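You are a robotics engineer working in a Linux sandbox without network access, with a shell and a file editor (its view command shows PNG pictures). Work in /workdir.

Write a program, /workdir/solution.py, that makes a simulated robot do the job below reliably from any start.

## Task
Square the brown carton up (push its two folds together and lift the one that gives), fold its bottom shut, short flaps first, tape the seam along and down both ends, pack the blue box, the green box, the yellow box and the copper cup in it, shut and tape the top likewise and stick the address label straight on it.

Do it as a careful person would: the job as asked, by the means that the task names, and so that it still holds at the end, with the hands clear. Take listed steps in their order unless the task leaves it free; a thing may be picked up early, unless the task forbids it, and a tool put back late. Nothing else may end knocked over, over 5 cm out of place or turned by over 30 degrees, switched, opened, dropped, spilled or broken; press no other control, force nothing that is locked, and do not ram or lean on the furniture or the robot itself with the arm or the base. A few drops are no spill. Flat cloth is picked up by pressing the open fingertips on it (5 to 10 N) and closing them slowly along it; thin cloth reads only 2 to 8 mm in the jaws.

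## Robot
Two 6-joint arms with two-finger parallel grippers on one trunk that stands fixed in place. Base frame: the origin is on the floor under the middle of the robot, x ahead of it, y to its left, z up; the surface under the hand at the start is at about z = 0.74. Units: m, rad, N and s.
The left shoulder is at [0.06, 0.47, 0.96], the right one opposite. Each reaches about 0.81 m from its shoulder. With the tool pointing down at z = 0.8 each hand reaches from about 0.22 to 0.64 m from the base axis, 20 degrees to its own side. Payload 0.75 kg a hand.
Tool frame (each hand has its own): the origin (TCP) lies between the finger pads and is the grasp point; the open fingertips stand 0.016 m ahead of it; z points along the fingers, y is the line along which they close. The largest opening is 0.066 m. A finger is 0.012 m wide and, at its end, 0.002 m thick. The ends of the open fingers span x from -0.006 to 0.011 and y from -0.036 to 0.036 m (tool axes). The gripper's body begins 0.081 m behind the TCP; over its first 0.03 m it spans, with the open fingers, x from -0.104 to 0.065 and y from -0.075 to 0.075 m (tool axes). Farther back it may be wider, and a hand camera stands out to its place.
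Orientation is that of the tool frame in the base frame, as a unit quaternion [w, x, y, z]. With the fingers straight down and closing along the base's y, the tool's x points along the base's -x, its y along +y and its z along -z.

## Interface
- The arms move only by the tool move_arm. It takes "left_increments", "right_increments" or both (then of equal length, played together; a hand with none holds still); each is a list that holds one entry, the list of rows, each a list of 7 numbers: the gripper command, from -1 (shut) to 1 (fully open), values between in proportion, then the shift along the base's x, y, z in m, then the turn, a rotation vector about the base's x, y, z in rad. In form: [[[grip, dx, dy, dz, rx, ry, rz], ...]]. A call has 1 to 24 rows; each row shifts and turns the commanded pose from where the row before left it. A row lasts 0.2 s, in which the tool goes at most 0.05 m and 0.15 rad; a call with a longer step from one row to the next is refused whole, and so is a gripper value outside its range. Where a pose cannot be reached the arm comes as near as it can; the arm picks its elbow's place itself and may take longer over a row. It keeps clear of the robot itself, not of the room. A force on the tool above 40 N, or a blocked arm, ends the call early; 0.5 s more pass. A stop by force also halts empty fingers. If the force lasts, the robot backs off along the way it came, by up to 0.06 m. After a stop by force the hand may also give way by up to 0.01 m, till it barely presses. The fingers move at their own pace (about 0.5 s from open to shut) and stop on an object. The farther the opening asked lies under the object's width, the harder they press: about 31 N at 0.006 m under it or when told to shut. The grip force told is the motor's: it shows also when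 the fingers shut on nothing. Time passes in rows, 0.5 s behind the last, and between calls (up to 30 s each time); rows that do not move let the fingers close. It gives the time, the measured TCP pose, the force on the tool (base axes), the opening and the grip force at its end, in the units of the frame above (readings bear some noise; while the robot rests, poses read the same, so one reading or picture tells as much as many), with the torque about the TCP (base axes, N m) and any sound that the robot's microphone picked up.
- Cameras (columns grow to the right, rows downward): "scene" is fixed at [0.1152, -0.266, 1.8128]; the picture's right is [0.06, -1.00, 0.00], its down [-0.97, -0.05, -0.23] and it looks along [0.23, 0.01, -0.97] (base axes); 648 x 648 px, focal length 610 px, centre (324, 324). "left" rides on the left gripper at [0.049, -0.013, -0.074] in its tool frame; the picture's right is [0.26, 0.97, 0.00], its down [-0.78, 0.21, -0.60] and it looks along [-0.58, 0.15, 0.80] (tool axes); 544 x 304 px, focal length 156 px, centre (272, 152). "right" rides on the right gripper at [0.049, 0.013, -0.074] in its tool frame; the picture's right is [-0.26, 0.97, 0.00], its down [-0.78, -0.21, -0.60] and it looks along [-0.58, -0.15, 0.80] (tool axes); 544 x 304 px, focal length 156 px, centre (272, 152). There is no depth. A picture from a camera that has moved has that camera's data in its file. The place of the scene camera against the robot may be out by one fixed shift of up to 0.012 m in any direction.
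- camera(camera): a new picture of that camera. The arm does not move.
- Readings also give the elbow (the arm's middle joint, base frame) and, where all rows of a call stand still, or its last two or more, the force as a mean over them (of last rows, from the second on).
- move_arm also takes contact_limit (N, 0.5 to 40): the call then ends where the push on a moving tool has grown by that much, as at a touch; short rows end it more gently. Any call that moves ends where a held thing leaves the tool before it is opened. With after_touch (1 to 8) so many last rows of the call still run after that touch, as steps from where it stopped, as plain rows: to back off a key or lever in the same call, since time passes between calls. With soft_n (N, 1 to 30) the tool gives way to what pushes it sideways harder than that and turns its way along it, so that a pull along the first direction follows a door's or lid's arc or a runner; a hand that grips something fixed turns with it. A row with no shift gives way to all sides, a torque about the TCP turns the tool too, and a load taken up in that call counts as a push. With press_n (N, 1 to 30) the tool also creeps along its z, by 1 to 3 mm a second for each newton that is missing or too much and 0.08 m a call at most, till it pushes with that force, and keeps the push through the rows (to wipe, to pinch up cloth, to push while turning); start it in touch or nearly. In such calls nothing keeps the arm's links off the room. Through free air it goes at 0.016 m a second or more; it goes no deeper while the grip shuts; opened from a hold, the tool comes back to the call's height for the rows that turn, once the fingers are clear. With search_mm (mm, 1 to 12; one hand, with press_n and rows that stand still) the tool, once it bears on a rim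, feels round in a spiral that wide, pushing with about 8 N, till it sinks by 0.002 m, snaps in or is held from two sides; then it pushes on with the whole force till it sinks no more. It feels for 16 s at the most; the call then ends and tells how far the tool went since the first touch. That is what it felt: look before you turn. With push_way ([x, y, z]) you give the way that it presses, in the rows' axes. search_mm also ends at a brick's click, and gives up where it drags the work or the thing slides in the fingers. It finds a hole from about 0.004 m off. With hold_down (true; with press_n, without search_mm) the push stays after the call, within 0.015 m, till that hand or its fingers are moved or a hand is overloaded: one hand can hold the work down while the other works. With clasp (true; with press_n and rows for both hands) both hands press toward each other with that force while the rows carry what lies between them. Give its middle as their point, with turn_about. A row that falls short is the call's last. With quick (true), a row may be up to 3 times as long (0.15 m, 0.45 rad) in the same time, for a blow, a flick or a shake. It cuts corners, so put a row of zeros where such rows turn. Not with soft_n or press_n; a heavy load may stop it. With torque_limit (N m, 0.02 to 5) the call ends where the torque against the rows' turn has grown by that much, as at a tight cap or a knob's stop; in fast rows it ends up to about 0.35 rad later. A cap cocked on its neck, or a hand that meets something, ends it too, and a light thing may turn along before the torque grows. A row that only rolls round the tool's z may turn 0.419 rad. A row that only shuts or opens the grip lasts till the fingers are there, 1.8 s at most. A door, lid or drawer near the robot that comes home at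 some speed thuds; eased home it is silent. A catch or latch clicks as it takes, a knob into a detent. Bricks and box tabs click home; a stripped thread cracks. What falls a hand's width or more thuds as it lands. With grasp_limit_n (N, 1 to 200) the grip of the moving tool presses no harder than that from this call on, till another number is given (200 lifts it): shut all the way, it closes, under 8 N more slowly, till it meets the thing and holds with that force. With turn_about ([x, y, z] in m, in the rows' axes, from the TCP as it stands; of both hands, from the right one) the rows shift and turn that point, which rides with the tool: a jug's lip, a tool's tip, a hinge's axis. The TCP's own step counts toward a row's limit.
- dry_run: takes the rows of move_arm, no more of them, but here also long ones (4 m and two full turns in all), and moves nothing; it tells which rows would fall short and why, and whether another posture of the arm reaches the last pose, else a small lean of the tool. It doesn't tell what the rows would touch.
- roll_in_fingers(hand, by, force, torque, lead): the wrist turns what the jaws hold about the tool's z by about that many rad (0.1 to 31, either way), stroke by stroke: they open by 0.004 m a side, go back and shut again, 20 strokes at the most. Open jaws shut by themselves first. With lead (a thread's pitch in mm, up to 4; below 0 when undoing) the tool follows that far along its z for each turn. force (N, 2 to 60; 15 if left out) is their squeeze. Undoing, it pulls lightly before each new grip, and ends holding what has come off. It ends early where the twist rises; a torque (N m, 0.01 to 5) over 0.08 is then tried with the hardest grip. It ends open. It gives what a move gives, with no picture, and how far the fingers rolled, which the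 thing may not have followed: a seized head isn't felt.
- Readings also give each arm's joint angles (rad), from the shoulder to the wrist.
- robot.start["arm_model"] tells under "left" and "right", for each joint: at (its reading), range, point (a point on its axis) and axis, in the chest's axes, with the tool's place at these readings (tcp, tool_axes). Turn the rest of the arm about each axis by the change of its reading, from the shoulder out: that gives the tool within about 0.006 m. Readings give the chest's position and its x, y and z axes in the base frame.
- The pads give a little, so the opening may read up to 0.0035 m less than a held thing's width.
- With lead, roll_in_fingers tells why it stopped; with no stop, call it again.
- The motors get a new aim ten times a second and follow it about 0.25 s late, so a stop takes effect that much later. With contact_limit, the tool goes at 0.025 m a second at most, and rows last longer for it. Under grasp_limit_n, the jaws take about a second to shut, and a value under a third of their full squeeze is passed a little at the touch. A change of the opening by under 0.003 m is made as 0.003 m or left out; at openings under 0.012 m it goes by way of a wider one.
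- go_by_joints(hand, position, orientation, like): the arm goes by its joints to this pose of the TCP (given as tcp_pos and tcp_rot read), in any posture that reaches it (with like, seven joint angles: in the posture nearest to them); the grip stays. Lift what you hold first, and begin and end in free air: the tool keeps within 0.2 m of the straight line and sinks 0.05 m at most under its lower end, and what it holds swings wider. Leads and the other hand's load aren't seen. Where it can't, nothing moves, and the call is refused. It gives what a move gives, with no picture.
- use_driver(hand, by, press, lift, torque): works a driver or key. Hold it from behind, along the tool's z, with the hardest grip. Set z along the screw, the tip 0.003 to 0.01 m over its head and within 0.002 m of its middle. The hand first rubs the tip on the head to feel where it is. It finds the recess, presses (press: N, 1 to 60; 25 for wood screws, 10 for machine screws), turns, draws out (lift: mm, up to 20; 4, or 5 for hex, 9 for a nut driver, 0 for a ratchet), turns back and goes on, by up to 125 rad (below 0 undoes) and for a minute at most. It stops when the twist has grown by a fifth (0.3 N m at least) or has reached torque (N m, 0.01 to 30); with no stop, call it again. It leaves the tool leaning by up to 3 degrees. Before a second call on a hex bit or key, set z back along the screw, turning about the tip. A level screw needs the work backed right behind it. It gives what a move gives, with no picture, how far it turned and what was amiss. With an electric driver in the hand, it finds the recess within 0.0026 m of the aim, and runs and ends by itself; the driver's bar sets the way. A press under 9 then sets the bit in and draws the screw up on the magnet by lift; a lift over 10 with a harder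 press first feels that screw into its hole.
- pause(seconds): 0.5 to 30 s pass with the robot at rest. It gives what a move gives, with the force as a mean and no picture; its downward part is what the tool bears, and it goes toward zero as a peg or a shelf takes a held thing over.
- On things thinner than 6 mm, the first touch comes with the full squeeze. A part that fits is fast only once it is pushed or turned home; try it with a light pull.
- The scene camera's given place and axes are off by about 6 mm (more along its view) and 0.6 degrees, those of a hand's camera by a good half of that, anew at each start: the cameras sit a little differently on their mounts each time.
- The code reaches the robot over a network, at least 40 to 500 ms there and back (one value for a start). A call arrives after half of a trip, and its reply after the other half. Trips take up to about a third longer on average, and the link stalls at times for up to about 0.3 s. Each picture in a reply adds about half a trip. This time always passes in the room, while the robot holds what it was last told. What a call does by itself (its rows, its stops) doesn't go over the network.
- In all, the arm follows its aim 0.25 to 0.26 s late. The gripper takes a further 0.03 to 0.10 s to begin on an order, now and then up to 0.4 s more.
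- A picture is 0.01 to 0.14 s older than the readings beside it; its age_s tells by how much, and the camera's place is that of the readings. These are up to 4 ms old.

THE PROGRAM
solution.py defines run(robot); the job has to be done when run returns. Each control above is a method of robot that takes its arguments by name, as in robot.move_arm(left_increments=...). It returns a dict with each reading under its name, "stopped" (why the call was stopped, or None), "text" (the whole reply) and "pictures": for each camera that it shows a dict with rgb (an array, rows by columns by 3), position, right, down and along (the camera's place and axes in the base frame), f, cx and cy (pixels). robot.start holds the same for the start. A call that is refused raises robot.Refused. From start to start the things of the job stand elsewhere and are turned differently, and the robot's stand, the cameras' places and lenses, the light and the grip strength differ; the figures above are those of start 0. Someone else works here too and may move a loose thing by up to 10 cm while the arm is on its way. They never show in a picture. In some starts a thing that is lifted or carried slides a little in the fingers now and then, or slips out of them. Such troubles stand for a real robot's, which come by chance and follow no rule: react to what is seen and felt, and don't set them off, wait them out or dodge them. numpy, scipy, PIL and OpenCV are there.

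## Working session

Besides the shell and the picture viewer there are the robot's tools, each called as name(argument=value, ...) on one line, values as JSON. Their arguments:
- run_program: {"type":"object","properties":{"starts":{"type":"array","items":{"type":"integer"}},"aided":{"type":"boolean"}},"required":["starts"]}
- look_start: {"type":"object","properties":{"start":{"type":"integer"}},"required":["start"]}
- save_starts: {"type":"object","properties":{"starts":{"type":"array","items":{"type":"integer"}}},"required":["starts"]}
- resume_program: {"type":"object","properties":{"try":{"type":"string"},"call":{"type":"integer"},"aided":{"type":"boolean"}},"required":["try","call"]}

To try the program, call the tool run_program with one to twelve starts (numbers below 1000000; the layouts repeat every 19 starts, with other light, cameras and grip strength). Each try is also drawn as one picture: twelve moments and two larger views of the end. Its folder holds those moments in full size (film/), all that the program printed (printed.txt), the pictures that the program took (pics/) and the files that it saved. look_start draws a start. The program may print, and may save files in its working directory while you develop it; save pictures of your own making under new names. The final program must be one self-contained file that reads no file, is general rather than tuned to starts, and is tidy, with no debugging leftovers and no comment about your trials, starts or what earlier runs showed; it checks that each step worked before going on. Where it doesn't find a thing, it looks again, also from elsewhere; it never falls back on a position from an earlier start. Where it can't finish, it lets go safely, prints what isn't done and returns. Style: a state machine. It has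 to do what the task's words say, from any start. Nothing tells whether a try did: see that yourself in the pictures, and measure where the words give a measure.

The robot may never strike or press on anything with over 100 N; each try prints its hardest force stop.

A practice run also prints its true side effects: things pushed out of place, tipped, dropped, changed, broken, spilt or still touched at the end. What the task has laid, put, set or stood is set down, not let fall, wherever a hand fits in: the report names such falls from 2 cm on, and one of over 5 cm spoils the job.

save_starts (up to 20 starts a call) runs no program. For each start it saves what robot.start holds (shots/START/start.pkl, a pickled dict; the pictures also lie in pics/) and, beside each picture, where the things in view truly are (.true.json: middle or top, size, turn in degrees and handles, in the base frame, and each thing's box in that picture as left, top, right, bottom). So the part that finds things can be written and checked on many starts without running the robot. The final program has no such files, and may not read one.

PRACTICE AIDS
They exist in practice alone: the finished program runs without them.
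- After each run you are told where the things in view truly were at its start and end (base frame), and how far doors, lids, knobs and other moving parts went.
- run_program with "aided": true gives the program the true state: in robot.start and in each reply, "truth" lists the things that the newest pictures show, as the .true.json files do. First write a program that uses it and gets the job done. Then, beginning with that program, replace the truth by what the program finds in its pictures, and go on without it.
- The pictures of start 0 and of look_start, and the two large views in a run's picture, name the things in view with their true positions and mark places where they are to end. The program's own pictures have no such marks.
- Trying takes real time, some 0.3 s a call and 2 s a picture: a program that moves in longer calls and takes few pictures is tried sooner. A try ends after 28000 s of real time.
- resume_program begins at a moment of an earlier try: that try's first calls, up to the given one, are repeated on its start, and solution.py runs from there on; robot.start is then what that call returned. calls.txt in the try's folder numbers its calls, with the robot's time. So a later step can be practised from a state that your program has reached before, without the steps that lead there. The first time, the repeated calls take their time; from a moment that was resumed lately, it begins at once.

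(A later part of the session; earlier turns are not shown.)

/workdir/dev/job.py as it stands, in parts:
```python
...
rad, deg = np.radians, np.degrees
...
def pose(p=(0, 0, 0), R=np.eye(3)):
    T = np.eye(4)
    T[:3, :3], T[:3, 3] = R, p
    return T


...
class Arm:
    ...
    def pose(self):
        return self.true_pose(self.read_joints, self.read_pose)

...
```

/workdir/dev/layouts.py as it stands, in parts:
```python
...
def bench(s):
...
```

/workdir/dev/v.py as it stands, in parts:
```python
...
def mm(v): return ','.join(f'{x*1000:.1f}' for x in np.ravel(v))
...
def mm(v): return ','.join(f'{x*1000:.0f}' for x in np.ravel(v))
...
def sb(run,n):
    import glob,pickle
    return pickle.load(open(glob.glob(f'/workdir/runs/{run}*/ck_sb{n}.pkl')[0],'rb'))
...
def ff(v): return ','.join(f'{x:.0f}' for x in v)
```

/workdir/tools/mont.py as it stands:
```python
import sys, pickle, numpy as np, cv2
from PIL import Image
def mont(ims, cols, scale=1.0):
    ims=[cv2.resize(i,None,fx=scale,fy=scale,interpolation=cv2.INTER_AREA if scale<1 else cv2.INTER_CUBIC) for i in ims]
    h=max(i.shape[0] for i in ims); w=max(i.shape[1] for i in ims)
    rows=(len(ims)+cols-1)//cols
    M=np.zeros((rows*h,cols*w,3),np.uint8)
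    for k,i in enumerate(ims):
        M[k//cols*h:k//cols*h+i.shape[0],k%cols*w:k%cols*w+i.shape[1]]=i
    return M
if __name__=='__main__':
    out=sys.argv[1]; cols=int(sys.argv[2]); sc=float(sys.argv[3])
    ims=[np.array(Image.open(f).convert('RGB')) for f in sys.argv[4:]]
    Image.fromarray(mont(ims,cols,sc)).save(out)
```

```bash
cd /workdir; grep -v "seen C" runs/171_start145/log.txt | awk '$1+0>=612 || /SETBACK 625/ || /! 6[12]/' | sed -n 1,8p | cut -c1-200; grep -v "seen C" runs/171_start139/log.txt | sed -n '/fetch_gun/,/SETBACK 567/p' | cut -c1-230; cat > /tmp/a.py <<'E'
from v import *
for r,ns in (('171_start145',(625,1276)),('171_start139',(548,562,587))):
  for n in ns:
    j,n,truth,views=sb(r,n); a=j.body.right; t=truth.get('red tape gun')
    print(n,'tool',mm(a.pose[:3,3]),'z',a.pose[:3,2],'w',mm([a.width]),'q',ff(deg(a.joints)),'F',ff(a.force),'gun',t and (mm(t['centre']),t['yaw'],t['tilt']),'home',mm(j.bench.gun.home[:2,3]))
E
tools/py /tmp/a.py; tools/py tools/mont.py /tmp/x.png 3 0.62 runs/171_start145/p_sb625.png runs/171_start145/p_sb1276.png runs/171_start139/p_sb548.png runs/171_start139/p_sb562.png runs/171_start133/p_sb739.png runs/171_start142/p_sb681.png
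```

```text
    616 ['heard: snap']
618 return_gun
  ! 625 move_arm stopped in row 10 (right hand): the held thing left the tool; the commanded pose is now th []
    625 ['heard: thud']
  SETBACK 625 a move was stopped ['return_gun', 'lay_gun', 'travel', 'go']
630 check_tape
650 pack
717 pack
473 fetch_gun
487 tape
   look 502 59,-134,57 ln-0 tl1 sw48 true y -131 (c -5,2,1) aside 0
   look 506 143,2,47 ln-9 tl1 sw48 true y 6 (c -5,4,1) aside 0
   look 511 134,-4,-49 ln-26 tl-3 sw47 true y 8 (c -5,6,2) aside 0
    517 ['heard: rip']
   look 537 144,-21,-7 ln-24 tl-3 sw41 true y -20 (c -6,2,1) aside 9
    547 ['heard: snap']
  SETBACK 548 the tape has parted ['tape', 'up_the_wall', 'twist_on', 'rips']
  ! 557 move_arm  ['right hand out of reach, approached as far as the arm can: row 1 (row 1: the arm is stretched; short by 0.015 m and 0.0 rad)']
557 return_gun
  ! 562 move_arm stopped in row 7 (right hand): the force on the tool passed its limit at 40 N (the reading []
  SETBACK 562 a move was stopped ['return_gun', 'lay_gun', 'travel', 'go']
  ! 565 move_arm  ['right hand out of reach, approached as far as the arm can: row 1 (row 1: the arm is stretched; short by 0.005 m and 0.0 rad)']
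  ! 566 move_arm  ['right hand out of reach, approached as far as the arm can: row 1 (row 1: the arm is stretched; short by 0.014 m and 0.0 rad)']
566 return_gun
  ! 567 move_arm stopped in row 8 (right hand): the arm was blocked; the commanded pose is now the measured []
  SETBACK 567 a move was stopped ['return_gun', 'lay_gun', 'travel', 'go']
625 tool 402,-572,1084 z [-0.  0. -1.] w 0 q -16,0,84,0,95,139 F -0,1,1 gun ('357,-435,767', -15.0, 176) home 405,-549
1276 tool 328,-602,845 z [-0.  0. -1.] w 50 q -26,5,129,0,47,129 F 1,-0,4 gun ('392,-444,767', -34.0, 176) home 405,-549
548 tool 559,-346,1138 z [ 0.18  0.86 -0.47] w 22 q -6,22,64,61,87,-36 F -10,2,-8 gun ('517,-309,1049', 138.0, 92) home 379,-421
562 tool 571,-369,1212 z [ 0.17  0.82 -0.55] w 22 q -7,43,8,60,107,-14 F 26,-4,20 gun ('535,-345,1107', 146.0, 88) home 379,-421
587 tool 462,-289,1358 z [ 0.41  0.73 -0.55] w 22 q 7,23,8,44,103,-62 F 2,-1,-9 gun ('526,-295,1278', -7.0, 90) home 379,-421
```

View /tmp/x.png

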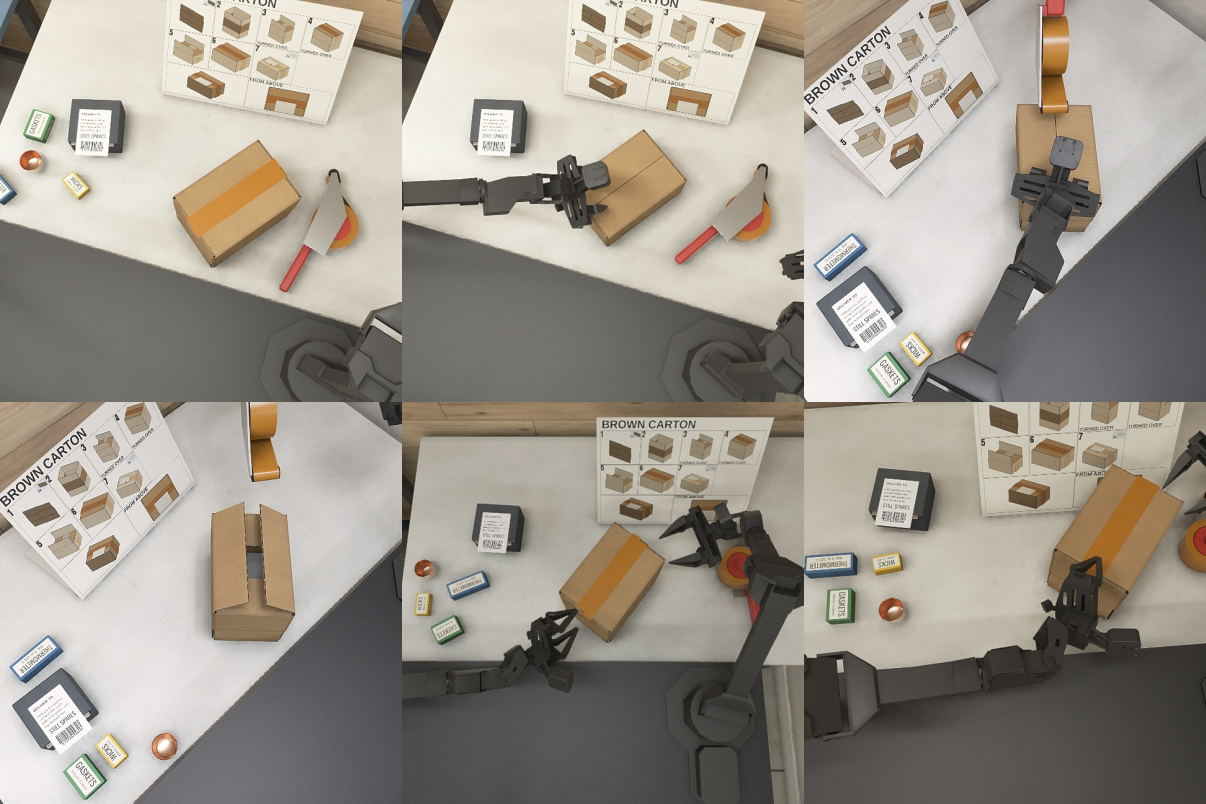

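```bash
cd /workdir; cat > /tmp/a.py <<'E'
import glob,re
for d in sorted(glob.glob('/workdir/runs/168*')+glob.glob('/workdir/runs/17[01]*')):
    L=open(d+'/log.txt').read().split('\n'); out=None
    for l in L:
        if re.match(r'\d+ tape$',l): out=[]; n0=None
        elif out is not None:
            m=re.match(r'\s+look (\d+) (-?\d+),(-?\d+),(-?\d+) ln(\S+) tl(\S+) sw(\d+) true y (\S+)',l)
            if m:
                n,x,y,z=map(int,m.groups()[:4])
                if x>115 and z<0 : n0=n0 or n; out.append(f'[{n-n0}:{x},{y},{z} y{m[8]} s{m[7]}]')
                elif x>115 and n0 and z>0 and not any('T' in o for o in out): out.append(f'T{n-n0}(y{m[8]} s{m[7]})')
            m=re.match(r"\s+(\d+) \['heard: (.*)'\]",l)
            if m and n0 and not any('T' in o for o in out): out.append(f'{int(m[1])-n0}'+''.join(w[0] for w in m[2].split(', ')))
            if 'tab ' in l: out.append(l.strip()[:24])
            if re.match(r'\d+ (pack|label|fold_long|END)',l): print(d[-3:],*out,l.split()[1]); out=None
E
python3 /tmp/a.py
```

```text
115 [0:134,0,-50 y-1 s46] 6r 8r T14(y1 s47) fold_long
115 [0:135,0,-49 y1 s47] 6r 8r T14(y3 s47) pack
115 [0:135,-1,-47 y-4 s46] 6r 8r T14(y-3 s46) label
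116 [0:132,0,-51 y-1 s47] 6r 8r T14(y3 s48) pack
117 [0:133,0,-50 y-1 s46] 6r 8rr T14(y4 s46) pack
117 [0:136,2,-49 y6 s46] 4r 6rr T12(y0 s46) label
118 [0:133,-1,-51 y2 s46] 6r 8r T14(y3 s46) pack
118 [0:135,1,-47 y2 s45] 8r 10r T16(y2 s45) label
119 [0:133,-3,-52 y-1 s43] 4r 6rr T12(y6 s44) pack
119 [0:135,-3,-48 y1 s45] 4r 6r T12(y5 s46) label
121 [0:133,-3,-50 y-3 s47] 4r 6r T12(y1 s48) pack
122 [0:135,-3,-53 y-1 s48] 4r 6r T12(y7 s49) pack
122 [0:137,-3,-48 y-6 s46] 4r 6r T12(y-4 s46) label
124 [0:132,-3,-51 y-0 s45] 4r 6r T12(y5 s46) pack
124 [0:135,1,-46 y-0 s45] 5r 6r T12(y-1 s45) label
126 [0:131,-2,-51 y-6 s45] 6r 8r T14(y-1 s46) pack
126 [0:136,0,-48 y-6 s46] 8r 10r T16(y-2 s46) label
128 [0:134,0,-48 y2 s46] 6r [25:140,8,-8 y7 s47] 36s END
128 [0:133,-1,-46 y-3 s47] 8r 10r T16(y9 s49) pack
128 [0:137,-2,-47 y-4 s46] 8r 10r T16(y5 s48) label
133 [0:129,-1,-49 y-2 s46] 6r 8r T14(y6 s47) pack
137 [0:131,-4,-49 y-2 s45] 6r 8r T14(y4 s47) fold_long
137 [0:131,-4,-48 y-4 s43] 7r 9r T15(y-1 s42) pack
137 [0:134,-5,-45 y-10 s46] 8r 10r T16(y-4 s46) label
139 [0:134,-4,-49 y8 s47] 6r [26:144,-21,-7 y-20 s41] 36s END
140 [0:131,-2,-51 y1 s46] 6r 8r T14(y7 s48) pack
140 [0:136,2,-47 y2 s45] 8r 10r T16(y-1 s45) label
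142 [0:135,-1,-50 y-5 s47] 8r 10r T16(y4 s49) pack
142 [0:139,1,-48 y1 s46] 8r 10r T16(y7 s48) fold_long
142 [0:137,1,-48 y-2 s46] 8r 10r T16(y7 s49) label
144 [0:134,0,-51 y8 s45] 4r 6r T12(y5 s46) pack
144 [0:136,1,-47 y-0 s46] 4r 6r T12(y4 s47) label
145 [0:134,-2,-49 y-7 s40] 5r 7r T13(y-2 s40) pack
146 [0:135,2,-51 y1 s48] 6r 8r T14(y-0 s48) pack
146 [0:136,-3,-47 y-4 s46] 6r 8r T14(y3 s46) label
148 [0:134,1,-50 y10 s46] 4r 6rr T12(y2 s45) pack
148 [0:137,-1,-47 y-1 s45] 6r 8r T14(y0 s47) label
149 [0:134,1,-51 y6 s44] 4r 6r T12(y11 s45) pack
149 [0:136,-1,-52 y-0 s45] 4r 6r T12(y-0 s45) label
150 [0:131,-3,-51 y2 s46] 4r 6r T12(y4 s46) pack
150 [0:137,-2,-51 y3 s46] 4r 6r T12(y11 s46) label
151 [0:134,-1,-47 y-10 s42] 8r 10r T16(y7 s43) pack
151 [0:136,-1,-47 y1 s42] 6r 8rr T14(y6 s43) fold_long
151 [0:137,1,-50 y2 s45] 6r 8rr T14(y6 s46) label
```

```bash
cd /workdir; ls; wc -l src/*.py
```

```text
dev
pics
runs
shots
solution.py
src
start0
tools
view
    13 src/00_head.py
   131 src/10_geometry.py
   230 src/20_arm.py
   186 src/30_body.py
   248 src/40_things.py
   210 src/45_seeing.py
   290 src/50_bench.py
   225 src/55_items.py
   217 src/58_squaring.py
   232 src/60_turning.py
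    87 src/62_flaps.py
   319 src/65_taping.py
    78 src/70_packing.py
   113 src/80_label.py
   222 src/90_job.py
  2801 total
```

```bash
cd /workdir; cat src/30_body.py src/60_turning.py
```

```text
# ---------------------------------------------------------------- motion

# An arm that pushes harder than this is not corrected any further that way.
HARD_PUSH = 24


class Setback(Exception):
    """A step did not go as planned; the state machine looks again and retries."""


class Body:
    """Moves the two arms and corrects for their sag by the readings."""

    def __init__(self, robot):
        self.robot = robot
        self.left, self.right = Arm("left"), Arm("right")
        self.arms = (self.left, self.right)
        self.heard = []
        self.note(robot.start)
        self.rebase(*self.arms)

    def note(self, reply):
        for arm in self.arms:
            if arm.side + "_tcp_pos" not in reply:
                continue
            w, x, y, z = reply[arm.side + "_tcp_rot"]
            arm.read_pose = pose(reply[arm.side + "_tcp_pos"], Rotation.from_quat([x, y, z, w]).as_matrix())
            arm.read_joints = np.delete(np.array(reply[arm.side + "_joint angles"], float), 2)
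            arm.width = reply[arm.side + "_grip_width"]
            arm.force = np.array(reply[arm.side + "_wrist_force"])
            arm.moment = np.array(reply[arm.side + "_moment"])
        for line in reply.get("text", "").splitlines():
            if line.startswith("heard"):
                self.heard += re.findall(r"\w+", line)[1:]

    def call(self, control, **arguments):
        try:
            reply = getattr(self.robot, control)(**arguments)
        except self.robot.Refused as refusal:
            raise Setback(f"the robot refused: {refusal}") from refusal
        self.note(reply)
        return reply

    def other(self, arm):
        return self.right if arm is self.left else self.left

    @staticmethod
    def rebase(*arms):
        """Take the measured pose as the one that was asked for."""
        for arm in arms:
            arm.told, arm.aim, arm.lead = arm.read_pose, arm.pose, np.zeros(6)

    @staticmethod
    def row(arm, shift=np.zeros(3), spin=np.zeros(3)):
        return [float(value) for value in (2 * arm.opening / FULL_OPENING - 1, *shift, *spin)]

    def play(self, tracks, **options):
        """Lead the arms through equally many poses each. False if the robot ended it early."""
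        rows = {}
        for arm, poses in tracks.items():
            told = arm.as_read(poses)
            told[:, :3, 3] += arm.lead[:3]
            told[:, :3, :3] = turn(arm.lead[3:]) @ told[:, :3, :3]
            before = np.concatenate([[arm.told], told[:-1]])
            rows[arm] = np.hstack([told[:, :3, 3] - before[:, :3, 3],
                                   turn_of(told[:, :3, :3] @ np.swapaxes(before[:, :3, :3], 1, 2))])
            arm.told, arm.aim = told[-1], poses[-1]
        parts = np.ceil(np.max([np.maximum(np.linalg.norm(r[:, :3], axis=1) / 0.048, np.linalg.norm(r[:, 3:], axis=1) / 0.145)
                                for r in rows.values()], 0) + 1e-9).astype(int)
        rows = {arm: np.repeat(r / parts[:, None], parts, 0) for arm, r in rows.items()}
        for first in range(0, parts.sum(), 24):
            reply = self.call("move_arm", **options, **{
                arm.side + "_increments": [[self.row(arm, r[:3], r[3:]) for r in all_rows[first:first + 24]]]
                for arm, all_rows in rows.items()})
            if reply["stopped"] or "out of reach" in reply["text"]:
                self.rebase(*tracks)
                return False
        return True

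    def move(self, goals, pace=0.02, spin=0.1, fix=0, within=0.001, loose=None, **options):
        """Move arms together through their waypoints, then correct them up to fix times, but not along loose."""
        paths = {arm: [arm.aim] + (list(goal) if isinstance(goal, list) else [goal]) for arm, goal in goals.items()}
        legs = range(len(next(iter(paths.values()))) - 1)
        counts = [max(steps(path[i], path[i + 1], pace, spin) for path in paths.values()) for i in legs]
        tracks = {arm: np.concatenate([between(path[i], path[i + 1], counts[i]) for i in legs])
                  for arm, path in paths.items()}
        if not self.play(tracks, **options):
            return False
        for _ in range(fix):
            off = []
            for arm in goals:
                shift, angle = arm.aim[:3, 3] - arm.pose[:3, 3], turn_of(arm.aim[:3, :3] @ arm.pose[:3, :3].T)
                if loose is not None:
                    shift -= loose * (shift @ loose)
                if np.linalg.norm(arm.force) > HARD_PUSH:
                    shift -= unit(arm.force) * min(shift @ unit(arm.force), 0)
                if np.linalg.norm(shift) > within or np.linalg.norm(angle) > 0.02:
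                    arm.lead = arm.lead + np.r_[shift, angle * (np.linalg.norm(angle) > 0.012)]
                    arm.lead[:3] *= min(1, 0.045 / np.linalg.norm(arm.lead[:3]).clip(1e-9))
                    off.append(arm)
            if off and not self.play({arm: arm.aim[None] for arm in off}):
                return False
        return True

    def go(self, goals, **options):
        """A move that has to run to its end."""
        if not self.move(goals, **options):
            raise Setback("a move was stopped")

    def shift(self, shifts, **options):
        return self.move({arm: moved(arm.aim, shift) for arm, shift in shifts.items()}, **options)

    def grip(self, arm, opening, **options):
        arm.opening = opening
        self.play({arm: np.tile(arm.aim, (3, 1, 1))}, **options)

    def press(self, arm, way, force, goals=(), wait=4, pace=0.003, **options):
        """Push along way with a steady force, for wait rows at rest and then on, across way, through the goals."""
        goals = [moved(goal, way * ((arm.aim - goal)[:3, 3] @ way)) for goal in goals]
        poses = np.concatenate([np.tile(arm.aim, (wait, 1, 1)), densify([arm.aim, *goals], pace, 0.04)[1:]])
        done = self.play({arm: poses}, press_n=force, push_way=[float(value) for value in way], **options)
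        self.rebase(arm)
        return done

    def clasp(self, goals, force, within):
        """Lead what both hands hold between them. The robot keeps up the squeeze; each call makes good what the last has missed."""
        axis = unit((goals[self.left] - goals[self.right])[:3, 3])
        for attempt in range(7):
            self.rebase(*self.arms)
            nearer = sum(arm.sign * (arm.aim - goal)[:3, 3] @ axis for arm, goal in goals.items()) / 2
            if nearer > 0.009:
                raise Setback("there is nothing between the hands")
            aims = {arm: moved(goal, arm.sign * nearer * axis) for arm, goal in goals.items()}
            miss = max(np.linalg.norm((aims[arm] - arm.aim)[:3, 3]) for arm in goals)
            if attempt and (miss < within or max(np.linalg.norm(np.cross(arm.force, axis)) for arm in goals) > HARD_PUSH):
                break
            self.go(aims, pace=0.003, spin=0.025, press_n=force, clasp=True)
        if miss > 0.012:
            raise Setback("the hands are held back")

    def back_off(self, arm):
        """Draw the hand up and out of whatever it has met."""
        self.rebase(arm)
        self.shift({arm: Z * 0.02 - arm.aim[:3, 2] * 0.005}, pace=0.01)
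        self.shift({arm: Z * 0.06 - flat(arm.aim[:3, 2]) * 0.02}, fix=1, within=0.005)

    def reach(self, arm, choice, opening, solids):
        """Go through free air to the first pose of a chosen path."""
        self.grip(arm, opening)
        self.travel(arm, choice.joints[0], solids)
        self.go({arm: choice.poses[0]}, fix=1, within=0.003)

    def travel(self, arm, goal, solids, gently=False):
        """Go through free air to the joint angles goal. Gently, the wrist has to stay bent the same way."""
        route = arm.route(goal, solids + self.other(arm).boxes())
        if route is None:
            raise Setback(f"no free way for the {arm.side} arm")
        arm.route_failed = True
        for a, b in zip([arm.joints] + route, route):
            if not gently:
                tool = arm.forward(np.linspace(a, b, 9))[:, :3, 3]
                bow = np.linalg.norm(tool - np.linspace(tool[0], tool[-1], 9), axis=1).max()
                went = [self.go_by_joints(arm, q) for q in np.linspace(a, b, 2 + int(math.sqrt(bow / 0.02)))[1:]]
                if went[-1]:
                    continue
                a = arm.joints
            if a[4] * b[4] < 0:
                raise Setback(f"the {arm.side} arm cannot bend its wrist over")
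            self.go({arm: list(arm.forward(np.linspace(a, b, 2 + int(np.abs(b - a).max() / 0.07))[1:]))}, pace=0.03)
        arm.route_failed = False

    def go_by_joints(self, arm, q):
        """False if the robot refuses."""
        read = q - arm.offsets
        T = arm.reading(read)
        try:
            reply = self.call("go_by_joints", hand=arm.side, position=T[:3, 3].tolist(),
                              orientation=np.roll(Rotation.from_matrix(T[:3, :3]).as_quat(), 1).tolist(),
                              like=np.insert(read, 2, 0).tolist())
        except Setback:
            return False
        arm.told, arm.aim, arm.lead = T, arm.forward(q), np.zeros(6)
        if reply["stopped"]:
            self.rebase(arm)
            raise Setback(f"the {arm.side} arm was stopped on its way")
        return True
# ---------------------------------------------------------------- moving and turning the carton

CLASP_FORCE = 8
PINCH_OPENING = 0.05


def tilt_of(T):
    return math.acos(np.clip(T[2, 2], -1, 1))


def carton_path(carton, goal, held, hop, late=0.0):
    """Poses of the carton, led by its point held, to the goal. If it is to rest on another face there, the edge
    between the two faces is drawn to its last place while that point rises over it; then it rolls over this edge.
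    The share late of the drawing is left for the roll."""
    start = carton.T
    down, new_down = -start[2, :3], -goal[2, :3]
    rolls = abs(down @ new_down) < 0.5
    edge, axis, peak = held, X, 0.0
    if rolls:
        points = corners(carton.shape())
        edge, axis = sum(d * (points @ d).max() for d in (down, new_down)), goal[:3, :3] @ np.cross(new_down, down)
        peak = math.atan2((edge - held) @ new_down, (edge - held) @ down)
    first, last, yaw = apply(start, edge), apply(goal, edge), wrap(bearing(start[:3, 0]) - bearing(goal[:3, 0]))

    def rolled(angle):
        return swung(goal, last, axis * (angle - math.pi / 2)) if rolls else goal

    path = [start]
    for part in np.linspace(0, 1, 2 + int(max(peak / 0.18, abs(yaw) / 0.25, np.linalg.norm(last - first) / 0.04))):
        to_go = 1 - part ** (2 if rolls else 1)
        path.append(moved(swung(rolled(peak * part), last, Z * yaw * to_go), flat(first - last) * (late + (1 - late) * to_go) + Z * hop))
    if rolls:
        path += [moved(rolled(peak + (math.pi / 2 - peak) * part), flat(first - last) * late * (1 - part) + Z * (hop + (0.003 - hop) * part))
                 for part in (0.25, 0.5, 0.75, 1)]
    return np.array(path + [goal])


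def clear_path(carton, path, solids):
    """Least distance between the carton, all along the path, and the solids; a tight start is allowed for."""
    lacking = max(0.007 - solids.gap(placed(path[0], carton.shape())), 0)
    return lacking + solids.gap([box for T in path[1:] for box in placed(T, carton.shape())])


def flap_grips(arm, carton, flap):
    """Tool poses in the carton's frame that pinch the edge of the long flap with this frame, and their costs."""
    own, grips, costs = Solids(carton.shape()), [], []
    for slant, place, flip in itertools.product(rad(np.arange(-60, 61, 15)), (-0.07, -0.035, 0, 0.035, 0.07), (1, -1)):
        grips.append(flap @ pose((place, 0, FLAP - 0.01), axes(-Z * math.cos(slant) + X * math.sin(slant), y=flip * Y)))
        costs.append(0.15 * abs(slant) + 3 * abs(place))
    free = arm.hand_gap(np.array(grips), own, PINCH_OPENING) > 0.008
    return np.array(grips)[free], np.array(costs)[free]


def plan_pinch(arm, carton, goal, solids, sides=(1, -1)):
    """How one hand takes a long flap and leads the carton to the goal, and the carton's path; None if it cannot.
    To be stood up, it is taken by its upper flap, which bends outwards under the load."""
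    lying, end, plans = carton.way in (ON_FRONT, ON_BACK), carton.upper_end, []
    for side in [int(np.sign(carton.T[2, 1]))] if lying else sides:
        path = carton_path(carton, goal, LONG_HINGE * vec(0, side, end), 0.01 if lying else 0.002)
        if clear_path(carton, path, solids) > 0.004:
            flap = carton.flap(True, end, side) @ pose(R=turn(X * end * rad(-12) * lying))
            grips, costs = flap_grips(arm, carton, flap)
            away = pose(flap[:3, 2] * 0.04)
            choice = arm.choose(np.concatenate([[path[0] @ away], path, [goal @ away]])[None] @ grips[:, None], costs, solids, PINCH_OPENING)
            plans += [(choice, path)] if choice else []
    return max(plans, key=lambda plan: plan[0].score, default=None)


def pinch_and_lead(bench, arm, choice, goal):
    body = bench.body
    body.reach(arm, choice, PINCH_OPENING, bench.solids())
    bench.confirm(bench.carton)
    body.go({arm: choice.poses[1]}, pace=0.012, fix=2, within=0.0015)
    body.grip(arm, 0)
    if arm.width < 0.0008:
        raise Setback("the flap is not between the fingers")
    bench.carton.last_move = (bench.carton.T, goal)
    for T in choice.poses[2:-1]:
        body.go({arm: T}, pace=0.015, fix=1, within=0.002)
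    bench.carton.T = goal
    body.grip(arm, PINCH_OPENING)
    body.go({arm: choice.poses[-1]}, fix=1, within=0.005)


def true_up(bench):
    """Shear the standing tube back to square by one of its long walls; the other stays put on the table."""
    carton, solids = bench.carton, bench.solids(bench.carton)
    skew = X * INNER_WIDTH * math.cos(carton.angle)
    for arm, side in itertools.product(bench.body.arms[::-1], (-1, 1)):
        plan = plan_pinch(arm, carton, carton.T @ pose(-side * skew), solids, [side])
        if plan:
            pinch_and_lead(bench, arm, plan[0], carton.T @ pose(skew * (side < 0)))
            carton.angle = SQUARE
            return
    raise Setback("the carton stands askew")


def clasp_grips(arm, carton, held):
    """Tool poses in the carton's frame that press on an end wall in line with the point held, and their costs.
    The edge of one pad does the pressing, since only the pads grip; the other finger reaches past the wall's rim."""
    own, wall = Solids(carton.shape()), carton.wall(False, np.sign(carton.T[1, 0] * arm.shoulder[1]))
    out, spot = wall[:3, 1], apply(wall, Y * CARD / 2) + held
    grips, costs = [], []
    for round_, skew, slant, finger in itertools.product(rad(np.arange(0, 360, 15)), rad([22, 32, 42]), rad([-20, 0, 20]), (1, -1)):
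        rim = turn(out * round_) @ Z
        R = axes(-out * math.cos(skew) - rim * math.sin(skew), y=finger * (out * math.sin(skew) - rim * math.cos(skew))) @ turn(Y * slant)
        pad = FINGERTIP + vec(-0.006 * np.sign(round(R[:, 0] @ out, 3)), finger * FULL_OPENING / 2, 0)
        grips.append(pose(spot - R @ pad, R))
        past = [apply(swung(grips[-1], spot, out * lag), pad * vec(1, -1, 1)) for lag in rad([-15, 15])]
        costs.append(0.3 * abs(slant) + 0.3 * abs(skew - rad(32)) if own.distance(np.array(past)).min() > 0.016 else np.inf)
    free = (arm.hand_gap(np.array(grips), own, FULL_OPENING) > 0.008) & np.isfinite(costs)
    return np.array(grips)[free], np.array(costs)[free], out


def plan_clasp(arm, grips, path, solids):
    """How one hand keeps to one of its clasp grips all along the carton's path."""
    grips, costs, out = grips
    apart = pose(out * 0.045)
    return arm.choose(np.concatenate([[path[0] @ apart], path, [path[-1] @ apart]])[None] @ grips[:, None], costs, solids, FULL_OPENING)


def clasp_and_lead(bench, plan, path):
    body, carton = bench.body, bench.carton

    def outwards(arm, T):
        return T[:3, 0] * np.sign(T[1, 0] * arm.shoulder[1])

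    for arm, choice in plan.items():
        body.reach(arm, choice, FULL_OPENING, bench.solids())
    bench.confirm(carton)
    for gap, pace in ((0.015, 0.015), (0.003, 0.005)):
        body.go({arm: moved(choice.poses[1], gap * outwards(arm, path[0])) for arm, choice in plan.items()}, pace=pace, fix=2, within=0.002)
    carton.last_move, T = (path[0], path[-1]), path[0]
    try:
        body.play({arm: np.tile(arm.aim, (8, 1, 1)) for arm in plan}, press_n=CLASP_FORCE, clasp=True)
        body.clasp({arm: choice.poses[2] for arm, choice in plan.items()}, CLASP_FORCE, 0.0025)
        for i, T in enumerate(path[2:], 3):
            for half in (0, 1):
                body.clasp({arm: between(*choice.poses[i - 1:i + 1], 2)[half] for arm, choice in plan.items()}, CLASP_FORCE, 0.005)
            if rad(20) < tilt_of(T) < rad(60) and tilt_of(bench.seen_near(T)) < tilt_of(T) - rad(17):
                raise Setback("the carton has slipped between the hands")
        carton.T = path[-1]
    finally:
        body.rebase(*plan)
        body.shift({arm: outwards(arm, T) * 0.045 for arm in plan}, pace=0.005)
    body.go({arm: choice.poses[-1] for arm, choice in plan.items()}, pace=0.01, fix=2, within=0.004)


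def swept(carton, path, plan):
    """The boxes that the carton and the arms take up on their way."""
    return ([box for T in path for box in placed(T, carton.shape())]
            + [box for arm, choice in plan.items() for q in choice.joints for box in arm.boxes(q)])


def lay_on_side(bench):
    """Roll the carton, between both hands, from its legs onto a long wall, with its open end towards the robot."""
    body, carton, solids = bench.body, bench.carton, bench.lasting()
    now, goals, best = bearing(carton.T[:3, 0]), [], (0, None, None)
    for x, y, yaw in itertools.product(np.arange(0.33, 0.5, 0.02), np.arange(-0.26, -0.11, 0.03), rad([-45, -55, -65, -75, -88])):
        both = [resting(x, y, now + wrap(yaw - now, math.pi), way) for way in (ON_FRONT, ON_BACK)]
        goals.append(max(both, key=lambda T: T[0, 2]))
    goals.sort(key=lambda T: np.linalg.norm(T[:2, 3] - carton.T[:2, 3]) + 0.1 * abs(wrap(bearing(T[:3, 0]) - now)))
    held = goals[0][2, :3] * 0.045 + carton.T[2, :3] * 0.022
    grips = {arm: clasp_grips(arm, carton, held) for arm in body.arms}
    for late, goal in itertools.product((0, 0.3, 0.55), goals):
        if best[0] > (0.3 if late else 0.6):
            break
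        path, lying = carton_path(carton, goal, held, 0.008, late), carton.as_if(goal)
        room = clear_path(carton, path, solids)
        fallen_back = min(apply(T, -Z * BOTTOM_UP[1])[0] for T in path if tilt_of(T) < rad(36))
        if room < 0.004 or fallen_back < bench.near_edge + 0.03 or corners(lying.boxes())[:, 0].min() < bench.near_edge - 0.03:
            continue
        plan = {body.left: plan_clasp(body.left, grips[body.left], path, solids)}
        if least_score(plan.values()) > best[0]:
            plan[body.right] = plan_clasp(body.right, grips[body.right], path, solids)
        score = min(least_score(plan.values()), room / 0.02)
        if score > best[0] and any(plan_pinch(body.right, lying, T, solids) for T in standing_near(lying, UPRIGHT)):
            best = score, path, plan
    path, plan = best[1:]
    if plan is None:
        goal = resting(0.37, -0.2, now + wrap(rad(-44) - now, math.pi), BOTTOM_UP)
        if not slide(bench, body.right, carton, goal):
            raise Setback("there is no room to turn the carton over")
    elif not clear_one(bench, swept(carton, path, plan)):
        clasp_and_lead(bench, plan, path)


def standing_near(carton, way):
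    """Poses near by in which the lying carton could be stood up."""
    x, y = carton.T[:2, 3]
    return [resting(x + dx, y + dy, bearing(carton.T[:3, 0]) + spin, way)
            for dx, dy, spin in itertools.product((-0.03, 0, -0.06, 0.03, 0.06), (0, -0.04, 0.04), rad([0, 20, -20])) if x + dx > 0.33]


def best_places(bench, way, yaws, worth, leftmost):
    """Poses in which the carton could rest that way with its seam at the yaws (degrees), and their worth.
    The best come first: those that are near and amid other good ones."""
    carton, solids = bench.carton, bench.lasting()
    now = bearing(carton.T[:3, 0])
    spans = np.arange(max(0.32, bench.near_edge + 0.08), 0.5, 0.02), np.arange(-0.3, leftmost, 0.02), rad(yaws)
    poses = [resting(x, y, now + wrap(yaw - now, math.pi), way) for x, y, yaw in itertools.product(*spans)]
    scores = np.array([max(worth(carton.as_if(T), solids), 0) if solids.gap(placed(T, carton.shape())) > 0.012 else 0 for T in poses])
    around = uniform_filter(scores.reshape([len(span) for span in spans]), 3, mode=("constant", "constant", "nearest")).ravel()
    rank = np.minimum(scores, around) - np.array([np.linalg.norm(T[:2, 3] - carton.T[:2, 3]) for T in poses]) / 2
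    return [(scores[i], poses[i]) for i in np.argsort(-rank) if scores[i] > 0]


def bring(bench, way, yaws, worth, leftmost=-0.05):
    """True if the carton rests that way where worth(carton, solids) is good enough; if not, take a step towards that."""
    body, carton, solids = bench.body, bench.carton, bench.lasting()
    present = worth(carton, solids) if carton.way == way else -np.inf
    if present > 0.45:
        return True
    if {carton.way, way} == {BOTTOM_UP, UPRIGHT}:
        lay_on_side(bench)
        return False
    anywhere = [(0, T) for T in standing_near(carton, way) if carton.way != way]
    for score, goal in best_places(bench, way, yaws, worth, leftmost) + anywhere:
        if present > max(score - 0.2, 0):
            return True
        if carton.shut:
            if slide(bench, body.right, carton, goal):
                return False
            continue
        for arm in (body.right, body.left):
            plan = plan_pinch(arm, carton, goal, solids)
            if plan and plan[0].score > 0.3:
                choice, path = plan
                if not clear_one(bench, swept(carton, path, {arm: choice})):
                    pinch_and_lead(bench, arm, choice, goal)
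                return False
    raise Setback("the carton cannot be brought to a place to work at")
```

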